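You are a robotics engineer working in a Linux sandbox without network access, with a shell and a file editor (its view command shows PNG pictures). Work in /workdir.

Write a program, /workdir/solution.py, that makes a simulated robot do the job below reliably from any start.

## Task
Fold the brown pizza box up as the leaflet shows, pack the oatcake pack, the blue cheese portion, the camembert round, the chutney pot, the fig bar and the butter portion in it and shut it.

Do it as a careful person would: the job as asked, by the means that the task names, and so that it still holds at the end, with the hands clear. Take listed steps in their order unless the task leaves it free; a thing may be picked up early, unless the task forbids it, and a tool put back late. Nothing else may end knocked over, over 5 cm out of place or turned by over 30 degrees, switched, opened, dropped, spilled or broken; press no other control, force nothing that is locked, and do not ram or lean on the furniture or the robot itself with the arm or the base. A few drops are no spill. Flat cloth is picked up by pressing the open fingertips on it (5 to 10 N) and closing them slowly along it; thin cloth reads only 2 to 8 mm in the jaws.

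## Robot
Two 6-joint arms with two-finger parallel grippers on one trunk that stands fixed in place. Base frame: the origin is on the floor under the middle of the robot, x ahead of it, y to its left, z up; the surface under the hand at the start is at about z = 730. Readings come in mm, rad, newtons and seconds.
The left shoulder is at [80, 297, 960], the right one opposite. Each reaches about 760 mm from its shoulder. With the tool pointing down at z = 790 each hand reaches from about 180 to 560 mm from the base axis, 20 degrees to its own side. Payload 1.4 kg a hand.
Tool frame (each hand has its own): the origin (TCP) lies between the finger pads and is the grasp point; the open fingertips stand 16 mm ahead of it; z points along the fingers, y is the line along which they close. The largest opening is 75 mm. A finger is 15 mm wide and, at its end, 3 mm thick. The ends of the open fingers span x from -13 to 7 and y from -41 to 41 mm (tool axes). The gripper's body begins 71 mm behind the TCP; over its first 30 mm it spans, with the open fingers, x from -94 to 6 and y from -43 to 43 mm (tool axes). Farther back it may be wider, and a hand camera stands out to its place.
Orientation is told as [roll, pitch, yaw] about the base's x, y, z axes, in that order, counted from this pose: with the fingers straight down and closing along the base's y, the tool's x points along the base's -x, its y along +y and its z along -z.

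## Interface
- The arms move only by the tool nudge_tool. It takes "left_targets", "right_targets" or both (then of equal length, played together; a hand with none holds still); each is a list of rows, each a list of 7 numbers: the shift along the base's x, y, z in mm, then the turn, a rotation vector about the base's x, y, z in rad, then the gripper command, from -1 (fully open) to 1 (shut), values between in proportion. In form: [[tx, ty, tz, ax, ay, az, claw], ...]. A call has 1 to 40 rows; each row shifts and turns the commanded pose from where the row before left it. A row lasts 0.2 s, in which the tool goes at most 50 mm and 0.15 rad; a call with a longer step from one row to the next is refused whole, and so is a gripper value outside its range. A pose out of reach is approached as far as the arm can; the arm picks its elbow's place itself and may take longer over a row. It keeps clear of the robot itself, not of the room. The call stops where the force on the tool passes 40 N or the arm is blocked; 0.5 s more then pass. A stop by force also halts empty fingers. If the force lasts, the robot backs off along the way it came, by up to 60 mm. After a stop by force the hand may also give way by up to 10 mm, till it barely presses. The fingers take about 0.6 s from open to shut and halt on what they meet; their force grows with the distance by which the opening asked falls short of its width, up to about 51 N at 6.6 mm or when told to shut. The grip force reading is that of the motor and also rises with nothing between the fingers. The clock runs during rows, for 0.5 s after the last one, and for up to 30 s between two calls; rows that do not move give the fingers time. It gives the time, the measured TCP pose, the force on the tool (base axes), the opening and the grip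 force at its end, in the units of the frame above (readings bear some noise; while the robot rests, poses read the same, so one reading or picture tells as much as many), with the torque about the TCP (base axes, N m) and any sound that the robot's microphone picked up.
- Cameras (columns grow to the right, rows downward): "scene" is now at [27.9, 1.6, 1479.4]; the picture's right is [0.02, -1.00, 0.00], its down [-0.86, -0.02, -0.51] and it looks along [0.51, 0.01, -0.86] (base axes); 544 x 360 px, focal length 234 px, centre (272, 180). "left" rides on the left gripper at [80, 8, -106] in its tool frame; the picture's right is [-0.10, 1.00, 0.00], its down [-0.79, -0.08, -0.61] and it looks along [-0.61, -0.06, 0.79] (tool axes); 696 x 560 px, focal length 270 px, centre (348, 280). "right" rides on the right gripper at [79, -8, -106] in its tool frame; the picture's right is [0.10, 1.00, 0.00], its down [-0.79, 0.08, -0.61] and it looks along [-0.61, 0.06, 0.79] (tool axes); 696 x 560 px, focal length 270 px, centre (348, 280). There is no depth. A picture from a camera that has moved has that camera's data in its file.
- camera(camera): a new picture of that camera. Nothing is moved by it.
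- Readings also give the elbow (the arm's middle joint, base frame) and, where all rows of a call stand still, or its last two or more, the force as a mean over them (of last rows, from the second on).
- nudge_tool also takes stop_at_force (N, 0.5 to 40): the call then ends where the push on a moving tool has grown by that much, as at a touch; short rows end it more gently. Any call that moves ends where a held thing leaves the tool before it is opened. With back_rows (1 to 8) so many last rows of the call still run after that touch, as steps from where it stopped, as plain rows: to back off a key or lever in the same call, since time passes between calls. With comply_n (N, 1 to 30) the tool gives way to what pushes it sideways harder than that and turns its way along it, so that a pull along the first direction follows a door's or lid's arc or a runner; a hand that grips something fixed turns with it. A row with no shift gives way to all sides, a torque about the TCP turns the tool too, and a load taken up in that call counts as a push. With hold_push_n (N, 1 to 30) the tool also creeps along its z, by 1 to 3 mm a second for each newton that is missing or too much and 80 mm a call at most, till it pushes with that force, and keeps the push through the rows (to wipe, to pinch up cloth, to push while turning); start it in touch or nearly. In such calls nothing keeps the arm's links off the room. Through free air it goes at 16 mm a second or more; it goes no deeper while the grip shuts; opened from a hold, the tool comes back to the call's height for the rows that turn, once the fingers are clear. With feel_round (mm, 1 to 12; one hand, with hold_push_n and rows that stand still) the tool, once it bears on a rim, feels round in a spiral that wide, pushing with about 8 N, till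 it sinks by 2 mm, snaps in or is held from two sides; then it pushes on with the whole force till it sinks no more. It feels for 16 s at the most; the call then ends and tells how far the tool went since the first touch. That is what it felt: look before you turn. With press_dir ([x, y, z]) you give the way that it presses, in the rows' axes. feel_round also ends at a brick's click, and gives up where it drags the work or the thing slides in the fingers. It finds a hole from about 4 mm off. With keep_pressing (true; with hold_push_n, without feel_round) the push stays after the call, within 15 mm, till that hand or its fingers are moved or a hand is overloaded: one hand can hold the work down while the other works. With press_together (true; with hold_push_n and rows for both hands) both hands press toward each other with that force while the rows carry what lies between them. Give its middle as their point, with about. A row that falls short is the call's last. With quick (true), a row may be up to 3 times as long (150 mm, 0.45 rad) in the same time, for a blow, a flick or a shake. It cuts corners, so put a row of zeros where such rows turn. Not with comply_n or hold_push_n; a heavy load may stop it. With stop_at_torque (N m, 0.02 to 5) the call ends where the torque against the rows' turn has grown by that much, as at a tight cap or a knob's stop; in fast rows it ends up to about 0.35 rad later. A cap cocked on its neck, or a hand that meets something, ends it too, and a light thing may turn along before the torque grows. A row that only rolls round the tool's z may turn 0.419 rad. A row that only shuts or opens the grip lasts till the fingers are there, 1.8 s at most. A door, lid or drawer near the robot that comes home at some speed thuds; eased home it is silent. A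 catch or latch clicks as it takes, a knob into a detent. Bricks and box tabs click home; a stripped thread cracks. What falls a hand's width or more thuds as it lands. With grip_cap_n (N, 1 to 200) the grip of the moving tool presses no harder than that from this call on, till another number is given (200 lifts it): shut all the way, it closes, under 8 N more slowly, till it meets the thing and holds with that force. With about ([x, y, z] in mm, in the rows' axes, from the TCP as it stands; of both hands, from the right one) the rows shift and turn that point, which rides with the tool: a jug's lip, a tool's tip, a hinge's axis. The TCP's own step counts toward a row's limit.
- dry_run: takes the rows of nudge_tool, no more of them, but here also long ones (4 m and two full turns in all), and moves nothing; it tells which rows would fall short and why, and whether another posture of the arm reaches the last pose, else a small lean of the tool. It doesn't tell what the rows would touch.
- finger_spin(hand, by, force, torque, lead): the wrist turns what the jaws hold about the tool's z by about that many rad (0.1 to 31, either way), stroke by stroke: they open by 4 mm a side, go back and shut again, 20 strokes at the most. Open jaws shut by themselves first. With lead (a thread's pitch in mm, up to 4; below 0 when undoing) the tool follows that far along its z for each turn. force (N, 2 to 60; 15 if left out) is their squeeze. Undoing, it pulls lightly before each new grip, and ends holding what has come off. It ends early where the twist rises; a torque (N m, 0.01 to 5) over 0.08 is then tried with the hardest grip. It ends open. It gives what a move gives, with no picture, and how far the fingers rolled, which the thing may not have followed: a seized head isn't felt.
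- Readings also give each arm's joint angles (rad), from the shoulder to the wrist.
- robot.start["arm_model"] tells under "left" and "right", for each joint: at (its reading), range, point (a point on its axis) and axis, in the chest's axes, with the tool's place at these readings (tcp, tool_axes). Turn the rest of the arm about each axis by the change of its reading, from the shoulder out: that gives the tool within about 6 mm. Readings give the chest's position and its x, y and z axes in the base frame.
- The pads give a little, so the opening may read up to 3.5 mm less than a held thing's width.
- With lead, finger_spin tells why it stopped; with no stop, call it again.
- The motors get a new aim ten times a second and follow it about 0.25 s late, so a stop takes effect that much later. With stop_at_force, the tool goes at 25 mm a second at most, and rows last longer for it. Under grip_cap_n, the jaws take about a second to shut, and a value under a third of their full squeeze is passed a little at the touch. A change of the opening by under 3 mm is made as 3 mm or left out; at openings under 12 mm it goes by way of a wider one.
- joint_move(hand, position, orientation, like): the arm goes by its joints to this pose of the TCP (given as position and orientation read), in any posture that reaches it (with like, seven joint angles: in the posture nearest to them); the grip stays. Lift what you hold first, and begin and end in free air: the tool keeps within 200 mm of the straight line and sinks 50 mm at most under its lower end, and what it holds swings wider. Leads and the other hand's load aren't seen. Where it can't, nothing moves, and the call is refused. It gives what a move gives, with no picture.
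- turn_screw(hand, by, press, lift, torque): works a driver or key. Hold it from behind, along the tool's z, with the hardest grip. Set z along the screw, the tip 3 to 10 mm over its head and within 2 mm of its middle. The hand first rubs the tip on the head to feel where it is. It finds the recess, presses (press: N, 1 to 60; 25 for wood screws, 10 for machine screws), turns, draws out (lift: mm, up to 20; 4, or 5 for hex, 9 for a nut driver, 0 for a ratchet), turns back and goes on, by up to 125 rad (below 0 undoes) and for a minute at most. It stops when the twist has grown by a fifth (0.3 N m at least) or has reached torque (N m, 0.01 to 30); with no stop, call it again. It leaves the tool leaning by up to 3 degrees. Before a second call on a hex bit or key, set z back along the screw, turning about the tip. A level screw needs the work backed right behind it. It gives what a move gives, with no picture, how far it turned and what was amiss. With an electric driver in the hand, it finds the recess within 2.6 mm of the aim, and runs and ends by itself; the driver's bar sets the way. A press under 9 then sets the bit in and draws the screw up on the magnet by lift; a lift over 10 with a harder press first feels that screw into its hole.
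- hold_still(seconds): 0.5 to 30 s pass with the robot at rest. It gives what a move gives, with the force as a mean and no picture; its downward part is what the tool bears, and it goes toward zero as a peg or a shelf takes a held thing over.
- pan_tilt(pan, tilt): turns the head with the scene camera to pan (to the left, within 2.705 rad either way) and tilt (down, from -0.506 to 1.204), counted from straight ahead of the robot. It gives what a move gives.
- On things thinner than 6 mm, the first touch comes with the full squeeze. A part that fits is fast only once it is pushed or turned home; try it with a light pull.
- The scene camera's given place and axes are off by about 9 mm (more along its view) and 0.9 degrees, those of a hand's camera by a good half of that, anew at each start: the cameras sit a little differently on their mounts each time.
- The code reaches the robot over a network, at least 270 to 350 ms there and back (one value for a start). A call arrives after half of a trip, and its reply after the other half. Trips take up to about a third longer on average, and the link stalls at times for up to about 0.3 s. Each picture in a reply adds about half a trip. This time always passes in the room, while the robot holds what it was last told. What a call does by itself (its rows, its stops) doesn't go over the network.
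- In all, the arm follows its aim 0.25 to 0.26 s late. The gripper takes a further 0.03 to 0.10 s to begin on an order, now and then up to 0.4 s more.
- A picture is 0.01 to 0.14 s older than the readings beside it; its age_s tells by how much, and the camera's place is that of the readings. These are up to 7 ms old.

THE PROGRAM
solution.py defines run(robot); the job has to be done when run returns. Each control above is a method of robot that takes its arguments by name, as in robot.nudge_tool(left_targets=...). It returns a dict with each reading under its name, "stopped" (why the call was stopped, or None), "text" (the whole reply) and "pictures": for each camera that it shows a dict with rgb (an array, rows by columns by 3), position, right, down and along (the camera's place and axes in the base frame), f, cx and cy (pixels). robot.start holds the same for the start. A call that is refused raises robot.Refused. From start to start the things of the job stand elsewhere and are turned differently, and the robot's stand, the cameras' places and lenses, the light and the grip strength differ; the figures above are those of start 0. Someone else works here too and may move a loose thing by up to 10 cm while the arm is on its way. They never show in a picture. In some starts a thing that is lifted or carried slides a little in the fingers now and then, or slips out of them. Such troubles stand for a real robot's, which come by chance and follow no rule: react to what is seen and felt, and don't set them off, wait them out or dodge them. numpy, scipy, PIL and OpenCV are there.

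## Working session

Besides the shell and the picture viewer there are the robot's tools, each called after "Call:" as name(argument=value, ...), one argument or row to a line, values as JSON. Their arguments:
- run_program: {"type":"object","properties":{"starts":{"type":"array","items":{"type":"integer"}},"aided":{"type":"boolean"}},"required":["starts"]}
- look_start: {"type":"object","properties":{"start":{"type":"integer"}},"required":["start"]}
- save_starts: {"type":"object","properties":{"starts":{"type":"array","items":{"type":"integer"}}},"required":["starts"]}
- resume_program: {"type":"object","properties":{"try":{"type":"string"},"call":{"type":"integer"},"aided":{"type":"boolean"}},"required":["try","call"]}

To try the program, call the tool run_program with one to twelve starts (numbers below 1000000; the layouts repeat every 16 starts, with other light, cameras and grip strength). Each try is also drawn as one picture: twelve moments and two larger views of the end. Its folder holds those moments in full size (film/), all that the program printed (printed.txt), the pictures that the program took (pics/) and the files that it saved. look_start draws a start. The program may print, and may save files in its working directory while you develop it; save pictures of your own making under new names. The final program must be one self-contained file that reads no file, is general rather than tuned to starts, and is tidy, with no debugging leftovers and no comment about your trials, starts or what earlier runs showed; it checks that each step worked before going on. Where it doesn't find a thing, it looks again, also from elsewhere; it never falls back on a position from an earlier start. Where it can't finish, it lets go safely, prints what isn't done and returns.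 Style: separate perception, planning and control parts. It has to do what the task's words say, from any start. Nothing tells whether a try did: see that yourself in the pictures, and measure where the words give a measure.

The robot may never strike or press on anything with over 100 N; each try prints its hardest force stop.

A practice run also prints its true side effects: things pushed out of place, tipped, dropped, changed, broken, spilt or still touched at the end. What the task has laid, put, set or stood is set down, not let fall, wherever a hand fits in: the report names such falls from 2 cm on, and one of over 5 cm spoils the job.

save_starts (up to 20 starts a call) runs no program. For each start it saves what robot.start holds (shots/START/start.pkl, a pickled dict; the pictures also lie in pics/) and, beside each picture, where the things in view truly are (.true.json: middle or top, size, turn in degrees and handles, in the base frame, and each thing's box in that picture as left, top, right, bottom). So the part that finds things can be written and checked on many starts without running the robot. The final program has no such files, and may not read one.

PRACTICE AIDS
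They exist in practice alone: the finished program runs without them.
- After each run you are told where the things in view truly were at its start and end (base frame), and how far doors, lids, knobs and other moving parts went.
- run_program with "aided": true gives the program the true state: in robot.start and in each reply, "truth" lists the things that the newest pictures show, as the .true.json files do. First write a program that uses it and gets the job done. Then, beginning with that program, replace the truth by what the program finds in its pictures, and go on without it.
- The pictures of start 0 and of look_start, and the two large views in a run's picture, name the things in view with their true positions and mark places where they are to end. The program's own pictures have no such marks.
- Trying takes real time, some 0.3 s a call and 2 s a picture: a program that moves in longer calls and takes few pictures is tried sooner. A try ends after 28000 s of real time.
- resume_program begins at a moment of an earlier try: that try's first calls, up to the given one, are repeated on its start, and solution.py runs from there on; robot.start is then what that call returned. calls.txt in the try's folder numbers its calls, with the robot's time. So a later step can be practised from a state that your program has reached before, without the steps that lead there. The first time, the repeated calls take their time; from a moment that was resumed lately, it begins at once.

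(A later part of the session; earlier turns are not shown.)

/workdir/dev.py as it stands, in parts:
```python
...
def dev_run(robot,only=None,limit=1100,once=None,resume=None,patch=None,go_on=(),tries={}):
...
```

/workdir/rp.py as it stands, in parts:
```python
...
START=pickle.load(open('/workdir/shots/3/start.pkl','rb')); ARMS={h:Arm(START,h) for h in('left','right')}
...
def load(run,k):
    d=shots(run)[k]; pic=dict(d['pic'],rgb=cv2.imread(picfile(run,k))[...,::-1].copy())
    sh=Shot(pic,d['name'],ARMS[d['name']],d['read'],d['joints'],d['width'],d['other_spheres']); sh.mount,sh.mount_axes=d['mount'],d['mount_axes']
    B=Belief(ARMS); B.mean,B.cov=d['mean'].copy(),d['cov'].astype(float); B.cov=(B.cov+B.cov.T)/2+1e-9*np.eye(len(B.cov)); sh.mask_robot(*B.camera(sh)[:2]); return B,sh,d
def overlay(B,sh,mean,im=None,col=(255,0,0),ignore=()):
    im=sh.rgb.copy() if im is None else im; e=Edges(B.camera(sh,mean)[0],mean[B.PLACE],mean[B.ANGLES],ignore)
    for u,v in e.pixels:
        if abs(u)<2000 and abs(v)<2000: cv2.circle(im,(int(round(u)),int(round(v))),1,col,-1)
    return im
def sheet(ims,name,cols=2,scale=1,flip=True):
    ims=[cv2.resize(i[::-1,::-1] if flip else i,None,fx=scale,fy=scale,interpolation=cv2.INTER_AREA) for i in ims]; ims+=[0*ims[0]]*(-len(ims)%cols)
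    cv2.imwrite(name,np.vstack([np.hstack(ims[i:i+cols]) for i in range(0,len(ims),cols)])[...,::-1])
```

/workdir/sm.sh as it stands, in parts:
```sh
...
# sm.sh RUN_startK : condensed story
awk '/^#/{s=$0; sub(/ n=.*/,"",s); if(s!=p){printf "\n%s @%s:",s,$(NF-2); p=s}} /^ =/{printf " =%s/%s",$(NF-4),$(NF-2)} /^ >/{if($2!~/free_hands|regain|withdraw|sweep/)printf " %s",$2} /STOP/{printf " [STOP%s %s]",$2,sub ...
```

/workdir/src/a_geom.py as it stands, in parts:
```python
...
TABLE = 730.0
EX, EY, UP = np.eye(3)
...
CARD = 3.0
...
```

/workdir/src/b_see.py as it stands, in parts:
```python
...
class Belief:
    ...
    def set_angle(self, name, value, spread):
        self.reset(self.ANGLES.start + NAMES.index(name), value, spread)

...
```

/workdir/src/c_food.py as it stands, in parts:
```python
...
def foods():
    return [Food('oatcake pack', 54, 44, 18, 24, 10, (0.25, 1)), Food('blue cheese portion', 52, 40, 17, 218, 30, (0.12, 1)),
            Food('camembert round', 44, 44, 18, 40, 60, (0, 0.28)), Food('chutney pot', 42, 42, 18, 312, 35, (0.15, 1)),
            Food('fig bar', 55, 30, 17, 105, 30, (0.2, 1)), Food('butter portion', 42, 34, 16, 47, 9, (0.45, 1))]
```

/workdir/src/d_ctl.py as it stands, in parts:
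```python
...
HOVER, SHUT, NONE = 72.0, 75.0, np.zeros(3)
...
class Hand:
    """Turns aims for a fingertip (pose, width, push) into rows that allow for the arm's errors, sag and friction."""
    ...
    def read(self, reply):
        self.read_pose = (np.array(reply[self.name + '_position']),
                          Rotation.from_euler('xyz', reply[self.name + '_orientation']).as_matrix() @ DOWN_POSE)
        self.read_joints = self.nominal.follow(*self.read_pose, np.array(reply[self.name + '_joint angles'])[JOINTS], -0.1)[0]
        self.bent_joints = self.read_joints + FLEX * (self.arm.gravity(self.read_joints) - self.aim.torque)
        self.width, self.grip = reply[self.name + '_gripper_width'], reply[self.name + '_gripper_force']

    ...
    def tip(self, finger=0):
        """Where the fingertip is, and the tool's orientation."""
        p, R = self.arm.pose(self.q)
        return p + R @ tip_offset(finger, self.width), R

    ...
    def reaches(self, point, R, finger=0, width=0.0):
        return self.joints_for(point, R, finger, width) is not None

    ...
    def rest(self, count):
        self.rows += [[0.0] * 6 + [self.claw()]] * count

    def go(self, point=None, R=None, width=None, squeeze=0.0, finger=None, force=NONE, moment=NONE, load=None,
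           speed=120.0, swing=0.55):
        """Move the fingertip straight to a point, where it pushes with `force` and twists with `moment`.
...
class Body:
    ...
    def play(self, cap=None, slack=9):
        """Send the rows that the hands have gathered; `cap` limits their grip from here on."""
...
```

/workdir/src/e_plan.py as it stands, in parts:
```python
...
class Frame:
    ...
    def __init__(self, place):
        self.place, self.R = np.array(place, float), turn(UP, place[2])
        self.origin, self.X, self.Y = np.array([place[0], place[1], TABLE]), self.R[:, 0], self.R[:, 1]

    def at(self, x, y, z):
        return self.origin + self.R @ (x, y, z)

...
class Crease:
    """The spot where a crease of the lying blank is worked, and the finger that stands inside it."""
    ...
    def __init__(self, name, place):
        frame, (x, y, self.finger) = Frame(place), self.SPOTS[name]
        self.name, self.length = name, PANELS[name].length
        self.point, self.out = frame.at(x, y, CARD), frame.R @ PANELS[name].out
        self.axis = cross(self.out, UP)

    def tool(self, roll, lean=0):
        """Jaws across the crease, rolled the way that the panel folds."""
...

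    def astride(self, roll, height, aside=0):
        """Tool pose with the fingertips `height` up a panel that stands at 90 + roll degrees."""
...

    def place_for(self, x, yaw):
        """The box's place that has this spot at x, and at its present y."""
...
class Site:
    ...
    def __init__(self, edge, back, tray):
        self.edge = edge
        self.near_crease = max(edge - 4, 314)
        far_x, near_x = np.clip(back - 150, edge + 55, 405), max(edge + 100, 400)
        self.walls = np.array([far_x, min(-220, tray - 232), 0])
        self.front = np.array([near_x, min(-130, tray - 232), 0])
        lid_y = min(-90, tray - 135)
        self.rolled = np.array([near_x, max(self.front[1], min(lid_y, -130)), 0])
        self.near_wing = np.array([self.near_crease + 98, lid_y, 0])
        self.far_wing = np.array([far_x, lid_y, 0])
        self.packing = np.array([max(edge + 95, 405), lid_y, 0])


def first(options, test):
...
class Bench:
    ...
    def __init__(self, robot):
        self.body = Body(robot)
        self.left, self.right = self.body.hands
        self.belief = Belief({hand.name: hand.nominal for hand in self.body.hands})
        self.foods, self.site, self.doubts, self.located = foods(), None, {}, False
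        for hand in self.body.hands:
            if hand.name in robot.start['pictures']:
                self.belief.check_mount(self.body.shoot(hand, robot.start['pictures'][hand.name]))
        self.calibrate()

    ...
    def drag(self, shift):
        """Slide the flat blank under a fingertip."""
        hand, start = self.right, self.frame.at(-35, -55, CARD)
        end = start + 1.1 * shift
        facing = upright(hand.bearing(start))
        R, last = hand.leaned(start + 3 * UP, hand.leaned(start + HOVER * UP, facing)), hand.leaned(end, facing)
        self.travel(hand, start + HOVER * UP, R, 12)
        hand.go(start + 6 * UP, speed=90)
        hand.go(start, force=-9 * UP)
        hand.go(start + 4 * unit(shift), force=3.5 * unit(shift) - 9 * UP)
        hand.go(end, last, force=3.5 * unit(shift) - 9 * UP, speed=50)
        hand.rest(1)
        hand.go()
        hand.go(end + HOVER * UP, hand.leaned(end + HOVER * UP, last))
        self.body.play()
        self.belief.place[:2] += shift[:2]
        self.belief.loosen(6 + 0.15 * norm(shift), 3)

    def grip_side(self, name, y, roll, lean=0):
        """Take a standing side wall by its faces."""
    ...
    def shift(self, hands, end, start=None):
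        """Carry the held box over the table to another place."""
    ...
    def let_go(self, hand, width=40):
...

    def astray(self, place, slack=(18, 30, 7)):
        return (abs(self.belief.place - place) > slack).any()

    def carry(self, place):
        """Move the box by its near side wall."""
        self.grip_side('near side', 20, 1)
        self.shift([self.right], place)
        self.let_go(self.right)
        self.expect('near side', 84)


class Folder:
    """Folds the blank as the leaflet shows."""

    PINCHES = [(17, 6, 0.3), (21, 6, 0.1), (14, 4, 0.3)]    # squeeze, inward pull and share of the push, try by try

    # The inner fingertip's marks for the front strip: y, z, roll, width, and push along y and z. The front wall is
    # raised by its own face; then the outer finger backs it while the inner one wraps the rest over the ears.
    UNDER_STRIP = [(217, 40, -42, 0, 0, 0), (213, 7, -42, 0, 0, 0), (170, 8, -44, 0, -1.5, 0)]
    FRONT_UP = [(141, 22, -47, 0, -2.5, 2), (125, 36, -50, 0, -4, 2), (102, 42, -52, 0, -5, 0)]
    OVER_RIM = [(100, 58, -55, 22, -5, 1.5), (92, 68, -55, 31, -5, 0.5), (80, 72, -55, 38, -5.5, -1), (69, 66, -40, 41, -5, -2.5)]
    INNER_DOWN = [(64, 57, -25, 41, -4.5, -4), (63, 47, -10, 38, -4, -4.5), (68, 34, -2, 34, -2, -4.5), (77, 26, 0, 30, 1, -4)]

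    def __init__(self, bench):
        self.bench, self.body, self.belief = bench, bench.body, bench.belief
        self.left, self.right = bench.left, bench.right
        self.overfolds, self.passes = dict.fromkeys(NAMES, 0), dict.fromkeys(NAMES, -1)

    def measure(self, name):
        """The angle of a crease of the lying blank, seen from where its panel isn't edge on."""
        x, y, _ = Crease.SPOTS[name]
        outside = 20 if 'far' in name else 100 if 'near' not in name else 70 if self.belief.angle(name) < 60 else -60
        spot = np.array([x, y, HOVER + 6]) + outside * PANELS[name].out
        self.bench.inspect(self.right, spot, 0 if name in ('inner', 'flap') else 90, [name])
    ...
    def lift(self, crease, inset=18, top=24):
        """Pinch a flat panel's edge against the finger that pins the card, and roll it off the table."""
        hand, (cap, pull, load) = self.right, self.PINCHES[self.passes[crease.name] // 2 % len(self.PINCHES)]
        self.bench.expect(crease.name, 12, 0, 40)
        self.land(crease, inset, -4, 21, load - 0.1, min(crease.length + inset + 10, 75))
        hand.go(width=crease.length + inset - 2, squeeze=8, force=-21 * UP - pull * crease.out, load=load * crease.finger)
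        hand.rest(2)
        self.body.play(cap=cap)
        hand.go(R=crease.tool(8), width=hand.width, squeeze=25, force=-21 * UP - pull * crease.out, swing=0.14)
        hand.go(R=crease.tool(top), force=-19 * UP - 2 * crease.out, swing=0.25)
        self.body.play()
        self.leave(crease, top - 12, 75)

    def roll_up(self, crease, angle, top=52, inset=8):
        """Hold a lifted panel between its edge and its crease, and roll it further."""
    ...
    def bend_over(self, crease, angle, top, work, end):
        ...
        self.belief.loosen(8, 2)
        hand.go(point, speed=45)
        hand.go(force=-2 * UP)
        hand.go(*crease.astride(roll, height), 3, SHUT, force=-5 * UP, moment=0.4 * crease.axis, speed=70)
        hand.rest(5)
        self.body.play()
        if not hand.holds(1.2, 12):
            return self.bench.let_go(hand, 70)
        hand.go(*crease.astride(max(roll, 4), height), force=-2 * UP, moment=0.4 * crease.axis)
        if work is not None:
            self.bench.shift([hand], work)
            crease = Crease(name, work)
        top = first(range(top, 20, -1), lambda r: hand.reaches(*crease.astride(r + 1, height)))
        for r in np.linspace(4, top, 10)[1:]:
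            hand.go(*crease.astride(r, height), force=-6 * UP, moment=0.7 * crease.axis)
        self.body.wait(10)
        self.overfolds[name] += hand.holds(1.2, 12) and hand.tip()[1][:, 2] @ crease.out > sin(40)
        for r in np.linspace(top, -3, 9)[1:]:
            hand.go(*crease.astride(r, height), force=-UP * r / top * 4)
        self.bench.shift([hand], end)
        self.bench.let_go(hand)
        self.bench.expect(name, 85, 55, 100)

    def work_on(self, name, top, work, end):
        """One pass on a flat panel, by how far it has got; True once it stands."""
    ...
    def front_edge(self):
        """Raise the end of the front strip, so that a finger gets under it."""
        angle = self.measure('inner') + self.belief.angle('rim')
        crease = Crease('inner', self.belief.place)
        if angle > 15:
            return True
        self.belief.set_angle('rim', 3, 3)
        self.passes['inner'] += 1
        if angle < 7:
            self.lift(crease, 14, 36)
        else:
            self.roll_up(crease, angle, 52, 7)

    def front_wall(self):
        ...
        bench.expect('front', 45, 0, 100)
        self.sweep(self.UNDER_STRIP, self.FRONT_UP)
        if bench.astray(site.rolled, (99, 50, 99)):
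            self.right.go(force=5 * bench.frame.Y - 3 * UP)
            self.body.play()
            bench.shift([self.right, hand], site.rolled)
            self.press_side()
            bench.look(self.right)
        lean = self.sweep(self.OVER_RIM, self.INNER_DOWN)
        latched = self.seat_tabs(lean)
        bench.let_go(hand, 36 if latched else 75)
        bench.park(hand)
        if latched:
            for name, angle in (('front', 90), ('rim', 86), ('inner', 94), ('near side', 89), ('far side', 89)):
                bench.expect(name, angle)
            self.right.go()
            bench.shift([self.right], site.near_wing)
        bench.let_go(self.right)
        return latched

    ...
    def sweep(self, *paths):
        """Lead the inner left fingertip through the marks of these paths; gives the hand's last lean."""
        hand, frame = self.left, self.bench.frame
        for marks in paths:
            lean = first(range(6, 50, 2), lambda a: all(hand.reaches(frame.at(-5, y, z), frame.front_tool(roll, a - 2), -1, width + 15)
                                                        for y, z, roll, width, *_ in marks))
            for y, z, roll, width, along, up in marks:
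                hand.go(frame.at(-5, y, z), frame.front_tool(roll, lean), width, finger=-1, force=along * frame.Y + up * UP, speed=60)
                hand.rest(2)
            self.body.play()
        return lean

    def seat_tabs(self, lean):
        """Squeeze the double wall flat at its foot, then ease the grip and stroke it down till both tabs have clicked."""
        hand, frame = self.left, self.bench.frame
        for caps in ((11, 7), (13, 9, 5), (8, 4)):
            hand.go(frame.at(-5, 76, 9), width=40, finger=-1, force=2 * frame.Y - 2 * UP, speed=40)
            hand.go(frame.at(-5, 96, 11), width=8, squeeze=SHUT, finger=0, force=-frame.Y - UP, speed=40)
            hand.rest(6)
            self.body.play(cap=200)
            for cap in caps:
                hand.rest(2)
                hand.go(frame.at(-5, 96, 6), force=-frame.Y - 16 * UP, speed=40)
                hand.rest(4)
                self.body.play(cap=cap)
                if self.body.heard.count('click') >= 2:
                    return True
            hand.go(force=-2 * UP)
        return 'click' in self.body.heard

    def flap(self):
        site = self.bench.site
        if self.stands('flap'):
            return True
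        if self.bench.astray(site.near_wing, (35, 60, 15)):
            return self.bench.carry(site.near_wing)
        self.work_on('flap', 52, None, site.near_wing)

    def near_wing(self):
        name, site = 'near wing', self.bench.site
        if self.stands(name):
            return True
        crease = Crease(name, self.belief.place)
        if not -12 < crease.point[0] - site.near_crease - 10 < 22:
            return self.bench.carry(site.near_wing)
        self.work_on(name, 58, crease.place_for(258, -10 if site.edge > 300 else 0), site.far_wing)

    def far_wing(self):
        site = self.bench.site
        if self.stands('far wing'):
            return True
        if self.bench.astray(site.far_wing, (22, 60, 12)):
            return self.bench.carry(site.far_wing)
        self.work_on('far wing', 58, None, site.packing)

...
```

```bash
cd /workdir; for s in 51 53 48 50; do echo == $s; awk '/^# fold the near wing/{on=1} /^# fold the far wing/{on=0} on' runs/060_start$s/log.txt | awk '/> bend_over/{on=1} on' | sed 's/-0\b/0/g; s/  */ /g' | grep -v "taken\|^#" | cut -c1-150 | tail -9; done
```

```text
== 51
 > bend_over near wing 30 58 (348 -92 0) (405 -90 0)
 267 770s R(-113 -257 47) e(-1 0 -2) r(0 1 0) f(0 0 0) w56 g0 | [431 -91 0]
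 268 774s R(-78 -260 29) e(17 -3 6) r(-1 -3 0) f(-3 1 -6) w2 g53 | NW=72 [453 -95 0]
 269 779s R(-70 -261 19) e(2 -4 4) r(0 1 2) f(-4 0 -6) w2 g53 | NW=143 [347 -95 0]
 270 790s R(-71 -261 19) e(2 -4 4) r(0 1 1) f(-4 0 -7) w2 g53 | [347 -95 0]
 271 796s R(-85 -257 76) e(5 0 0) r(0 -1 0) f(-1 1 2) w40 g0 | NW=85 [352 -84 10]
 272 798s R(-30 -257 77) e(-1 0 -1) r(0 1 0) f(0 0 0) w60 g0 | [352 -84 10]
 273 look46 r ok 0.84/49 (348 -85 10) err(-4 -1 0) | [352 -84 10]
 = near wing 85 (true 85) over 1
== 53
 267 732s R(-115 -258 45) e(-5 -1 -3) r(0 1 0) f(-1 1 4) w52 g0 | [419 -91 -1]
 268 733s R(-113 -258 46) e(-2 -1 -3) r(0 1 0) f(-1 1 5) w52 g0 | [419 -91 -1]
 269 737s R(-78 -262 27) e(16 -5 8) r(-1 -3 0) f(-2 1 -8) w2 g50 | NW=72 [441 -96 -1]
 270 742s R(-76 -263 18) e(-1 -6 5) r(-1 1 2) f(-2 1 -5) w2 g50 | NW=143 [341 -95 0]
 271 752s R(-76 -263 18) e(-1 -6 5) r(-1 1 2) f(-2 1 -5) w2 g50 | [341 -95 0]
 272 759s R(-86 -260 78) e(5 -3 2) r(-1 -1 0) f(-1 1 3) w40 g0 | NW=86 [347 -87 9]
 273 761s R(-29 -260 78) e(0 -3 0) r(-1 0 0) f(0 1 1) w60 g0 | [347 -87 9]
 274 look49 r ok 0.89/59 (341 -89 9) err(-6 -2 0) flap+4 | [347 -87 9]
 = near wing 85 (true 86) over 1
== 48
 279 797s R(-112 -257 46) e(-3 0 -3) r(0 1 0) f(0 0 0) w51 g0 | [421 -89 0]
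 280 799s R(-112 -257 46) e(-3 0 -3) r(0 1 0) f(0 1 2) w51 g0 | [421 -89 0]
 281 803s R(-111 -254 9) e(-17 3 -9) r(1 4 0) f(-1 0 -2) w2 g51 | NW=80 [400 -86 0]
 282 807s R(-78 -255 5) e(-2 2 -6) r(0 0 0) f(-1 0 -2) w2 g51 | NW=147 [357 -86 0]
 283 818s R(-78 -255 5) e(-2 2 -6) r(0 0 0) f(-1 -1 -2) w2 g52 | [357 -86 0]
 284 824s R(-87 -257 77) e(3 0 1) r(0 -1 0) f(-1 0 2) w40 g0 | NW=84 [411 -86 0]
 285 826s R(-31 -257 78) e(-1 0 0) r(0 0 0) f(0 0 0) w60 g0 | [411 -86 0]
 286 look54 r ok 0.82/59 (406 -91 0) err(-5 -5 0) flap+6 | [411 -86 0]
 = near wing 85 (true 84) over 1
== 50
 > bend_over near wing 24 58 (391 -120 -10) (405 -90 0)
 289 824s R(-115 -255 46) e(-2 2 -3) r(0 1 0) f(1 -1 -5) w60 g0 | [435 -101 0]
 290 828s R(-81 -259 27) e(14 -2 5) r(-1 -2 0) f(-3 1 -4) w2 g53 | NW=72 [449 -103 1]
 291 833s R(-69 -254 2) e(4 3 -13) r(1 -2 0) f(-2 0 -2) w2 g53 | NW=153 [391 -120 -10 t12]
 292 844s R(-69 -254 2) e(3 3 -12) r(1 -1 0) f(-2 0 -3) w2 g52 | [390 -120 -10 t12]
 293 850s R(-87 -258 76) e(3 -1 0) r(0 -1 0) f(-1 2 5) w40 g0 | NW=91 [409 -100 -2]
 294 852s R(-32 -257 77) e(-2 0 -1) r(0 0 0) f(0 1 2) w60 g0 | [409 -100 -2]
 295 look50 r ok 0.82/71 (403 -99 -1) err(-6 1 1) flap+4 NS+8 | [409 -100 -2]
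 = near wing 90 (true 91) over 1
```

```bash
cd /workdir; for s in 57 ; do echo == $s; awk '/^# raise/{on=1} on' runs/060_start$s/log.txt | sed 's/ r([-0-9 ]*)//g; s/-0\b/0/g; s/  */ /g' | grep -v "taken" | cut -c1-150 | head -30; done; for s in 48 49 50 51 53 54 57 58 59 60 62 63; do echo -n "$s: "; awk '/^#/{n=$0; sub(/ n=.*/,"",n); t=$0; sub(/.* t=/,"",t); sub(/ .*/,"",t); if(n!=p){ if(p!="") printf "%d(%d) ", t-t0, c; t0=t; c=0; p=n} c++} END{print ""}' runs/060_start$s/log.txt; done
```

```text
== 57
# raise the back wall n=369 t=1043 cpu=21
 370 1046s R(0 -199 79) e(0 1 -3) f(0 1 2) w60 g0 | [414 -190 -1]
 371 look66 r ok 0.76/38 (410 -190 0) err(-4 0 1) NW+10 | [414 -190 -1]
 > hold_front
 > regain left
 372 1048s | [414 -190 -1]
 373 1052s L(-7 95 80) e(-2 0 2) f(0 0 -1) w45 g0 | [414 -190 -1]
 374 look67 l ok 0.70/51 (410 -190 0) err(-4 0 1) rim+7 FFE-10 | [414 -190 -1]
 375 1057s L(-6 93 29) e(-1 -2 3) f(0 0 -12) w9 g57 | [414 -192 0 t1]
 376 1064s R(-96 -302 20) e(-4 -2 -1) f(0 1 1) w0 g24 | [414 -192 0 t1]
 INTERRUPTED missed the wing ['back_wall:1663']
 > free_hands
 > withdraw left
 377 1069s L(-12 96 70) e(-1 2 -7) f(-1 0 4) w75 g0 | [416 -185 -1]
 > withdraw right
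 378 1073s R(-94 -299 77) e(1 -1 0) f(0 1 1) w75 g0 | [416 -185 -1]
 379 1077s L(-114 560 199) e(0 1 -1) f(0 0 3) w75 g0 | [416 -185 -1]
# raise the back wall n=379 t=1077 cpu=21
 380 1079s R(0 -196 81) e(0 4 -1) f(0 -1 -2) w60 g0 | [416 -185 -1]
 381 look68 r ok 0.74/41 (411 -186 -1) err(-5 -1 0) NS-7 NW+10 | [416 -185 -1]
 > hold_front
 382 1083s L(-4 93 79) e(1 -2 1) f(0 0 0) w45 g0 | [416 -185 -1]
 383 look69 l ok 0.76/60 (413 -186 -1) err(-3 -1 0) rim+7 FFE-10 | [416 -185 -1]
 384 1089s L(-5 94 30) e(0 -1 4) f(0 0 -12) w9 g57 | [416 -186 -1 t1]
 385 1095s R(-95 -302 20) e(-3 -2 -2) f(0 1 2) w0 g0 | [416 -186 -1 t1]
 INTERRUPTED missed the wing ['back_wall:1663']
 > free_hands
 > withdraw left
 386 1100s L(-12 97 72) e(-1 1 -5) f(0 0 3) w75 g0 | [416 -179 0]
 > withdraw right
48: 26(1) 89(5) 126(8) 79(2) 65(4) 95(3) 127(2) 84(5) 135(7) 68(4) 63(3) 
49: 27(1) 78(4) 81(5) 80(2) 83(5) 95(3) 196(2) 69(4) 88(14) 73(4) 75(3) 
50: 22(1) 138(8) 133(8) 81(2) 61(4) 93(3) 171(2) 75(4) 78(4) 74(4) 64(3) 
51: 22(1) 88(5) 82(5) 80(2) 67(4) 97(3) 189(2) 89(5) 84(5) 89(5) 64(3) 
53: 33(1) 89(5) 79(5) 80(2) 67(4) 93(3) 159(2) 84(5) 77(4) 86(5) 63(3) 
54: 30(1) 86(5) 115(7) 78(2) 45(3) 84(2) 156(2) 71(4) 75(4) 68(4) 64(3) 
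57: 26(1) 114(6) 164(9) 82(2) 45(3) 87(2) 83(1) 76(4) 195(14) 171(9) 102(3) 
58: 25(1) 90(5) 74(4) 80(2) 43(3) 85(2) 178(2) 83(4) 84(14) 111(6) 74(3) 
59: 26(1) 77(4) 78(5) 80(2) 63(4) 94(3) 190(2) 70(4) 74(4) 84(5) 62(3) 
60: 22(1) 89(5) 165(10) 80(2) 62(4) 96(3) 99(2) 75(4) 78(4) 105(6) 64(3) 
62: 27(1) 109(6) 125(8) 79(2) 43(3) 84(2) 169(2) 70(4) 78(4) 121(7) 63(3) 
63: 26(1) 101(6) 114(7) 80(2) 45(3) 84(2) 187(2) 73(4) 85(5) 75(4) 63(3) 
```

```bash
cd /workdir; cat > t14.py <<'E'
from rp import *
h=Hand('right',START)
def top(x,y,yaw,height=15,lean=0):
    c=Crease('near wing',(400,0,yaw)); c.point=np.array([x,y,TABLE+CARD])
    def pose(r):
        R=c.tool(r,lean); return c.point-UP*CARD/2-height*c.tool(r)[:,2],R
    if not h.reaches(*pose(0)): return -1
    return max([r for r in range(30,68) if h.reaches(*pose(r+1))],default=0)
for yaw in(-20,-10,0,10,20):
    print('yaw',yaw)
    for x in(200,215,230,245,260,280):
        print('  x',x,[top(x,y,yaw) for y in(-480,-440,-400,-360,-320,-280)], [top(x,y,yaw,lean=l) for y in(-360,) for l in(-15,15)])
E
python3 t14.py
```

```text
yaw -20
  x 200 [-1, -1, -1, -1, -1, -1] [67, -1]
  x 215 [55, 58, 61, 63, 65, 66] [64, -1]
  x 230 [52, 55, 58, 60, 62, 63] [61, 60]
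  x 245 [50, 53, 55, 57, 59, 60] [58, 57]
  x 260 [47, 50, 53, 55, 56, 57] [55, 54]
  x 280 [44, 47, 49, 51, 53, 54] [51, 51]
yaw -10
  x 200 [-1, -1, -1, -1, -1, -1] [-1, -1]
  x 215 [-1, 60, 63, 64, 65, 65] [66, 62]
  x 230 [-1, 58, 60, 61, 62, 62] [63, 59]
  x 245 [53, 55, 57, 58, 59, 59] [60, 56]
  x 260 [50, 52, 54, 55, 56, 56] [57, 54]
  x 280 [47, 49, 51, 52, 53, 53] [53, 50]
yaw 0
  x 200 [-1, -1, -1, -1, -1, -1] [-1, -1]
  x 215 [-1, -1, 65, 66, 66, 65] [67, 63]
  x 230 [-1, -1, 62, 63, 63, 62] [66, 60]
  x 245 [-1, -1, 59, 60, 60, 59] [63, 57]
  x 260 [-1, 55, 56, 57, 57, 56] [60, 54]
  x 280 [-1, 52, 53, 53, 53, 53] [56, 50]
yaw 10
  x 200 [-1, -1, -1, -1, -1, -1] [-1, -1]
  x 215 [-1, -1, -1, -1, -1, -1] [-1, -1]
  x 230 [-1, -1, -1, 65, 64, 62] [67, -1]
  x 245 [-1, -1, -1, 62, 61, 59] [66, -1]
  x 260 [-1, -1, -1, 59, 58, 57] [63, -1]
  x 280 [-1, -1, 56, 55, 54, 53] [59, -1]
yaw 20
  x 200 [-1, -1, -1, -1, -1, -1] [-1, -1]
  x 215 [-1, -1, -1, -1, -1, -1] [-1, -1]
  x 230 [-1, -1, -1, -1, -1, -1] [-1, -1]
  x 245 [-1, -1, -1, 65, 63, 61] [67, -1]
  x 260 [-1, -1, -1, 62, 60, 58] [67, -1]
  x 280 [-1, -1, -1, 58, 56, 54] [64, -1]
```

```bash
cd /workdir; tail -1 runs/060_start57/log.txt; grep -h " = " runs/060_start*/log.txt | awk '{n=$2; if($3!~/^-?[0-9]/){n=n"_"$3; m=$4; t=$6}else{m=$3;t=$5}; sub(/\)/,"",t); d=m-t; if(d>5||d<-5) printf "%s %s/%s; ", n,m,t; c++} END{print c}'; cat > t15.py <<'E'
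from rp import *
ims=[]
for k in(45,46):
    B,sh,d=load('060_start57',k); ims+=[overlay(B,sh,d['after'])]
sheet(ims,'v/a.png',2,1)
E
python3 t15.py
```

```text
# END n=398 t=1145 base=0 front=90 rim=82 inner=98 back=-0 lid=0 flap=85 NS=91 NFE=90 NBE=84 NW=10 FS=89 FFE=90 FBE=83 FW=87
near_wing -0/35; near_wing 0/43; near_wing 40/61; near_wing 39/61; far_wing 18/8; flap -3/9; near_wing 9/0; near_wing 8/0; near_wing 9/0; near_wing 9/0; near_wing 9/0; near_wing 6/0; near_wing 8/0; near_wing 8/0; near_wing 8/0; near_wing 8/0; near_wing 8/0; near_wing 9/0; near_wing 9/0; far_wing 19/11; near_wing 24/14; near_wing 21/10; near_wing 22/13; near_wing 37/31; inner 19/25; flap 24/30; near_wing 21/14; near_wing 25/31; far_wing 16/10; near_wing 15/0; near_wing 15/1; near_wing 21/10; near_wing 20/10; near_wing 20/10; near_wing 20/10; near_wing 20/10; near_wing 20/10; near_wing 20/10; near_wing 20/10; near_wing 20/10; near_wing 20/10; near_wing 20/10; far_wing 15/9; inner 25/31; near_wing 6/0; near_wing 6/0; near_wing 6/0; far_wing 17/11; near_wing 21/13; far_wing 16/8; near_wing 21/12; near_wing 22/13; near_wing 35/29; far_wing 20/12; 386
```

View /workdir/v/a.png

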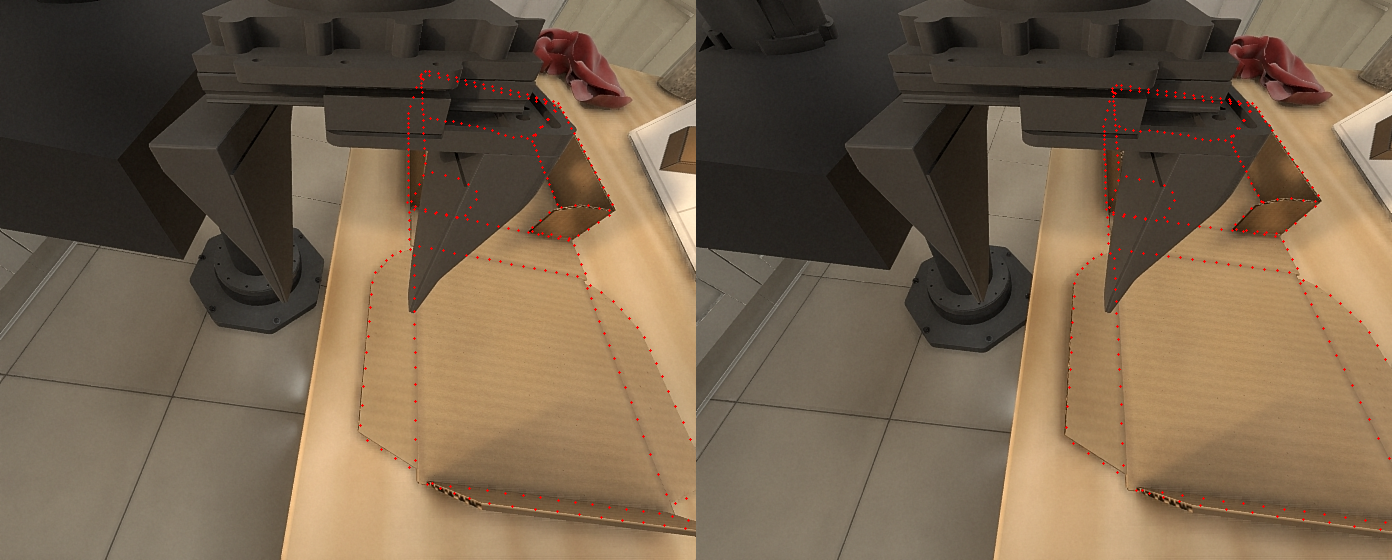

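```bash
cd /workdir
python3 - <<'E'
import re
p='src/e_plan.py'; s=open(p).read()
def rep(a,b):
    global s
    assert s.count(a)==1,(s.count(a),a)
    s=s.replace(a,b)
i=s.index("    # The inner fingertip's marks for the front strip"); j=s.index("    def __init__(self, bench):\n        self.bench, self.body, self.belief")
s=s[:i]+'''    # The inner fingertip's marks for the front strip: y, z, roll, width, and push along y and z. The front wall is
    # raised by its own face. Then the outer finger backs it from below its top, while the inner one presses close
    # beside the narrow rim, so that the rim folds over the ears before the inner wall comes down.
    UNDER_STRIP = [(217, 40, -42, 0, 0, 0), (213, 7, -42, 0, 0, 0), (170, 8, -44, 0, -1.5, 0)]
    FRONT_UP = [(143, 22, -50, 0, -2.5, 3), (126, 36, -54, 0, -4, 2), (102, 40, -55, 0, -5, -1.5)]
    OVER_RIM = [(100, 58, -55, 24, -5, 1.5), (92, 68, -55, 42, -5, 0.5), (80, 72, -55, 50, -5.5, -1), (72, 66, -56, 52, -5, -2.5)]
    RIM_DOWN = [(89, 63, -60, 23, -4, -4), (86, 55, -52, 23, -5, -9), (84, 47, -44, 23, -5, -14), (81, 38, -30, 23, -4, -15),
                (78, 22, -4, 23, -2, -7)]

'''+s[j:]
rep("lean = self.sweep(self.OVER_RIM, self.INNER_DOWN)\n        latched = self.seat_tabs(lean)","self.sweep(self.OVER_RIM, self.RIM_DOWN)\n        latched = self.seat_tabs()")
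rep("            self.right.go()\n            bench.shift([self.right], site.near_wing)","            self.right.go(moment=-0.25 * bench.frame.Y)\n            bench.shift([self.right], site.near_wing)")
rep('''paths; gives the hand's last lean."""''','''paths."""')''' [:-1])
rep('''                hand.rest(2)
            self.body.play()
        return lean
''','''                hand.rest(1)
                if y < 200:
                    self.body.play()
''')
i=s.index("    def seat_tabs"); j=s.index("    def flap(self)")
s=s[:i]+'''    def seat_tabs(self):
        """Squeeze the double wall flat at its foot, then ease the grip and stroke it down till both tabs have clicked."""
        hand, frame = self.left, self.bench.frame
        for cap, push in ((12, 19), (15, 23), (8, 15), (18, 26)):
            for _ in range(3):
                high = hand.tip(-1)[0][2] - TABLE - 13
                if abs(high) > 3.5:
                    hand.go(force=hand.aim.force - np.clip(0.45 * high, -4, 6) * UP)
                    hand.rest(1)
                    self.body.play()
            hand.go(frame.at(-5, 96, 12), width=8, squeeze=SHUT, finger=0, force=-frame.Y - UP, speed=40)
            hand.rest(6)
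            self.body.play(cap=200)
            hand.rest(2)
            hand.go(frame.at(-5, 96, 6), force=-frame.Y - push * UP, speed=40)
            hand.rest(4)
            self.body.play(cap=cap)
            if self.body.heard.count('click') >= 2:
                return True
            hand.go(force=-2 * UP)
            hand.go(frame.at(-5, 76, 15), width=40, finger=-1, force=frame.Y, speed=40)
            self.body.play()
        return 'click' in self.body.heard

'''+s[j:]
rep("        if angle > 15:\n            return True\n        self.belief.set_angle('rim'","        if angle > 14:\n            return True\n        self.belief.set_angle('rim'")
rep("self.roll_up(crease, angle, 52, 7)","self.roll_up(crease, angle, 42, 9)")
rep('''        hand.go(*crease.astride(max(roll, 4), height), force=-2 * UP, moment=0.4 * crease.axis)
        if work is not None:
            self.bench.shift([hand], work)
            crease = Crease(name, work)
        top = first(range(top, 20, -1), lambda r: hand.reaches(*crease.astride(r + 1, height)))
        for r in np.linspace(4, top, 10)[1:]:
''','''        for r in (max(roll, 4), 13, 22):
            hand.go(*crease.astride(r, height), force=-2 * UP, moment=0.4 * crease.axis)
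        if work is not None:
            self.bench.shift([hand], work)
            crease = Crease(name, work)
        top = first(range(top, 20, -1), lambda r: hand.reaches(*crease.astride(r + 1, height)))
        for r in np.linspace(22, top, 7)[1:]:
''')
rep('''        for r in np.linspace(top, -3, 9)[1:]:
            hand.go(*crease.astride(r, height), force=-UP * r / top * 4)
        self.bench.shift([hand], end)
        self.bench.let_go(hand)
''','''        for r in np.linspace(top, 15, 7)[1:]:
            hand.go(*crease.astride(r, height), force=-UP * r / top * 3)
        self.bench.shift([hand], end)
        hand.go(*Crease(name, end).astride(4, height))
        self.bench.let_go(hand)
''')
rep('''        if not -12 < crease.point[0] - site.near_crease - 10 < 22:
            return self.bench.carry(site.near_wing)
        self.work_on(name, 58, crease.place_for(258, -10 if site.edge > 300 else 0), site.far_wing)
''','''        if abs(crease.point[0] - Crease(name, site.near_wing).point[0]) > self.bench.leeway(site.near_wing, 14):
            return self.bench.carry(site.near_wing)
        self.work_on(name, 61, crease.place_for(*((258, -10) if site.edge > 310 else (238, -3))), site.far_wing)
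''')
rep("self.work_on('far wing', 58, None, site.packing)","self.work_on('far wing', 60, None, site.packing)")
rep("self.near_wing = np.array([self.near_crease + 98, lid_y, 0])","self.near_wing = np.array([(max(edge + 8, 312) if edge > 265 else 326) + 89.6, lid_y, 0])")
rep('''    def astray(self, place, slack=(18, 30, 7)):
        return (abs(self.belief.place - place) > slack).any()
''','''    def leeway(self, place, slack):
        """Twice the slack for a place to which the box has been carried already."""
        return np.multiply(slack, 2 if np.array_equal(place, self.carried) else 1)

    def astray(self, place, slack=(18, 30, 7)):
        return (abs(self.belief.place - place) > self.leeway(place, slack)).any()
''')
rep('''        self.grip_side('near side', 20, 1)
        self.shift([self.right], place)
        self.let_go(self.right)
''','''        self.grip_side('near side', 20, -1)
        self.shift([self.right], place)
        self.let_go(self.right)
        self.carried = place
''')
rep("self.foods, self.site, self.doubts, self.located = foods(), None, {}, False","self.foods, self.site, self.doubts, self.located, self.carried = foods(), None, {}, False, None")
open(p,'w').write(s)
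E
grep -n '"""Lead the inner' src/e_plan.py; cat > x1.py <<'E'
def batch(robot):
    dev_run(robot,limit=1450,tries={'roll':3,'shut':2,'raise':4})
E
cat mb.sh fk.sh; ./mb.sh; time ./fk.sh 1 2 3 5 6 9 0
```

```text
587:        """Lead the inner left fingertip through the marks of these paths."""'
#!/bin/bash
# mb.sh : dev build that runs batch() of x1.py
cd /workdir; (cat src/*.py dev.py x1.py; echo "def run(robot): batch(robot)") > solution.py
#!/bin/bash
cd /workdir; echo "$@" | tr ' ' '\n' | xargs -P2 -I{} sh -c 'OMP_NUM_THREADS=1 python3 fake2.py {} >/tmp/fk{}.out 2>&1'
for i in "$@"; do echo "== $i $(tail -c 200 /tmp/fk$i.out | tr '\n' ' ') $(tail -1 /tmp/fake/start$i/log.txt | cut -c1-24)"; awk '/^#/{s=$0} /^ >/{o=$0} /!!|INTERR/{k=s o $1 $2; sub(/ n=.*cpu=[0-9]*/,"",k); if(!(k in seen)){seen[k]=1; t=s; sub(/ n=.*/,"",t); print t,o,$0}}' /tmp/fake/start$i/log.txt | cut -c1-190 | head -${N:-8}; done
== 1  inner left fingertip through the marks of these paths."""'                                                                          ^ SyntaxError: unterminated string literal (detected at line 1576)  # END n=316 t=865 base=0
== 2  inner left fingertip through the marks of these paths."""'                                                                          ^ SyntaxError: unterminated string literal (detected at line 1576)  # END n=304 t=836 base=0
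== 3  inner left fingertip through the marks of these paths."""'                                                                          ^ SyntaxError: unterminated string literal (detected at line 1576)  # END n=301 t=830 base=0
== 5  inner left fingertip through the marks of these paths."""'                                                                          ^ SyntaxError: unterminated string literal (detected at line 1576)  # END n=280 t=756 base=0
== 6  inner left fingertip through the marks of these paths."""'                                                                          ^ SyntaxError: unterminated string literal (detected at line 1576)  # END n=310 t=854 base=0
== 9  inner left fingertip through the marks of these paths."""'                                                                          ^ SyntaxError: unterminated string literal (detected at line 1576)  # END n=319 t=872 base=0
== 0  inner left fingertip through the marks of these paths."""'                                                                          ^ SyntaxError: unterminated string literal (detected at line 1576)  # END n=282 t=770 base=0
real	0m0.617s
user	0m0.895s
sys	0m0.130s
```

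```bash
cd /workdir; sed -i "587s/\"\"\"'$/\"\"\"/" src/e_plan.py; ./mb.sh; time ./fk.sh 1 2 3 5 6 9 0; cat fake2.py | head -80
```

```text
== 1 Not done: roll the front wall; fold the flap; fold the near wing; fold the far wing; raise the back wall; pack the foods; shut the lid  # END n=240 t=619 base=0
== 2 Not done: roll the front wall; fold the flap; fold the near wing; fold the far wing; raise the back wall; pack the foods; shut the lid  # END n=234 t=617 base=0
== 3 Not done: roll the front wall; fold the flap; fold the near wing; fold the far wing; raise the back wall; pack the foods; shut the lid  # END n=231 t=604 base=0
== 5 Not done: roll the front wall; fold the flap; fold the near wing; fold the far wing; raise the back wall; pack the foods; shut the lid  # END n=234 t=616 base=0
== 6 Not done: roll the front wall; fold the flap; fold the near wing; fold the far wing; raise the back wall; pack the foods; shut the lid  # END n=244 t=633 base=0
== 9 Not done: roll the front wall; fold the flap; fold the near wing; fold the far wing; raise the back wall; pack the foods; shut the lid  # END n=243 t=633 base=0
== 0 Not done: roll the front wall; fold the flap; fold the near wing; fold the far wing; raise the back wall; pack the foods; shut the lid  # END n=234 t=616 base=0
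"""kinematic stand-in: happy path of the plan, flags unreachable poses, near collisions"""
import sys,os,pickle,numpy as np
sys.path.insert(0,'/workdir'); from lay import truth
G={}; exec(compile(open('/workdir/solution.py').read(),'solution.py','exec'),G); globals().update({k:v for k,v in G.items() if not k.startswith('__')})
EDGE={i:342 for i in(0,2,4,6,7,12,14,15,8)}
AIM={}; KEEP=[]; CUR=dict(left=None,right=None); _add=Hand.add_row
def add_row(h,q,lead=1.0): _add(h,q,lead); AIM[id(h.rows[-1])]=q; KEEP.append(h.rows[-1])
Hand.add_row=add_row
class Fake:
    class Refused(Exception): pass
    def __init__(s,i):
        s.start=pickle.load(open(f'/workdir/shots/{i}/start.pkl','rb')); s.r={k:v for k,v in s.start.items() if k!='pictures'}; s.A={h:Arm(s.start,h) for h in('left','right')}
        s.p={h:np.array(s.r[h+'_position']) for h in s.A}; s.R={h:Rotation.from_euler('xyz',s.r[h+'_orientation']).as_matrix()@DOWN_POSE for h in s.A}; s.q={h:np.array(s.r[h+'_joint angles'])[JOINTS] for h in s.A}; s.t=0; s.said=set()
    def flag(s,k,*a):
        if (k,G['D'].n) not in s.said: s.said.add((k,G['D'].n)); G['D'].log('  !!',k,G['D'].n,*a)
    def nudge_tool(s,left_targets=None,right_targets=None,**kw):
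        R={h:r for h,r in(('left',left_targets),('right',right_targets)) if r}; n=len(next(iter(R.values()))); assert 1<=n<=40 and all(len(r)==n for r in R.values()); H={h.name:h for h in G['D'].bench.body.hands}
        for k in range(n):
            for h,rows in R.items():
                r=rows[k]; assert norm(r[:3])<=50 and norm(r[3:6])<=.15 and abs(r[6])<=1
                s.p[h]=s.p[h]+r[:3]; s.R[h]=spin(r[3:6])@s.R[h]; s.q[h],e=s.A[h].follow(s.p[h],s.R[h],s.q[h]); s.r[h+'_gripper_width']=(1-r[6])*37.5
                if e>4: s.flag('SHORT',h,round(e))
                S=s.A[h].spheres(s.q[h],40)[12:]; g=(np.hypot(np.maximum(S[:,0]-135,0),np.maximum(abs(S[:,2]-845)-45,0))-S[:,3]).min()
                if g<16: s.flag('PLATE',h,round(g))
            for h in R: CUR[h]=AIM.get(id(R[h][k]),CUR[h])
            g=clearance(*[H[h].arm.spheres(CUR[h],s.r[h+'_gripper_width']) for h in s.A]) if all(v is not None for v in CUR.values()) else 99
            if g<12: s.flag('ARMGAP',round(g))
        for h in R:
            p,Rr=s.A[h].pose(H[h].aim.plain-H[h].aim.torque/STIFFNESS)
            s.r[h+'_position']=list(p); s.r[h+'_orientation']=list(Rotation.from_matrix(Rr@DOWN_POSE).as_euler('xyz')); s.r[h+'_joint angles']=list(np.insert(s.q[h],2,0))
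            if H[h].aim.squeeze: s.r[h+'_gripper_width']=H[h].aim.width
        s.t+=n*.2+.85; s.r['time_s']=s.t
        return dict(s.r,stopped=None,**({'heard':'click, click'} if kw.get('grip_cap_n')==5 else {}))
    def hold_still(s,seconds): s.t+=seconds+.3; s.r['time_s']=s.t; return dict(s.r,stopped=None)
    def joint_move(s,**k): return s.hold_still(1)
    def camera(s,camera): s.t+=.5; return dict(pictures=s.start['pictures'])
i=int(sys.argv[1]); T=truth(i); b=T['brown pizza box']
def find(B,*a):
    if not G['D'].bench.located: B.reset(B.PLACE,[*b['centre'][:2],b['yaw']%360-180],(2,2,1))
    return True
def track(B,shot,unknown=None,doubtful=()):
    if unknown and 'inner' in unknown: B.set_angle('inner',B.angle('inner'),1)
    if unknown and 'lid' in unknown: B.set_angle('lid',max(B.angle('lid'),81),1)
    return True
def seek(f,shot,camera,spots):
    p=f.place if f in G['D'].packer.packed else np.r_[T[f.name]['centre'][:2],T[f.name]['yaw']+90]
    return p,float(norm(spots-p[:2],axis=1).min()<8)
Belief.find,Belief.track,Food.seek=find,track,seek; Shot.mask_robot=lambda *a:0; G['table_edge']=lambda v:EDGE.get(i,242)
os.makedirs(f'/tmp/fake/start{i}',exist_ok=True); os.chdir(f'/tmp/fake/start{i}'); G['run'](Fake(i))
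real	0m24.223s
user	0m40.675s
sys	0m1.197s
```

```bash
cd /workdir; sed -i "s/kw.get('grip_cap_n')==5/kw.get('grip_cap_n')==12/" fake2.py; time ./fk.sh 1 2 3 5 6 9 0 10 12
```

```text
== 1 The box is folded, packed and shut.  # END n=307 t=833 base=0
== 2 The box is folded, packed and shut.  # END n=303 t=813 base=0
== 3 The box is folded, packed and shut.  # END n=300 t=806 base=0
== 5 The box is folded, packed and shut.  # END n=303 t=813 base=0
# pack the foods  > take fig bar left L1 p5   !! PLATE 278 left 16
== 6 The box is folded, packed and shut.  # END n=309 t=832 base=0
== 9 The box is folded, packed and shut.  # END n=310 t=840 base=0
== 0 The box is folded, packed and shut.  # END n=305 t=827 base=0
== 10 The box is folded, packed and shut.  # END n=310 t=843 base=0
== 12 The box is folded, packed and shut.  # END n=303 t=813 base=0
real	1m12.387s
user	2m16.544s
sys	0m2.026s
```

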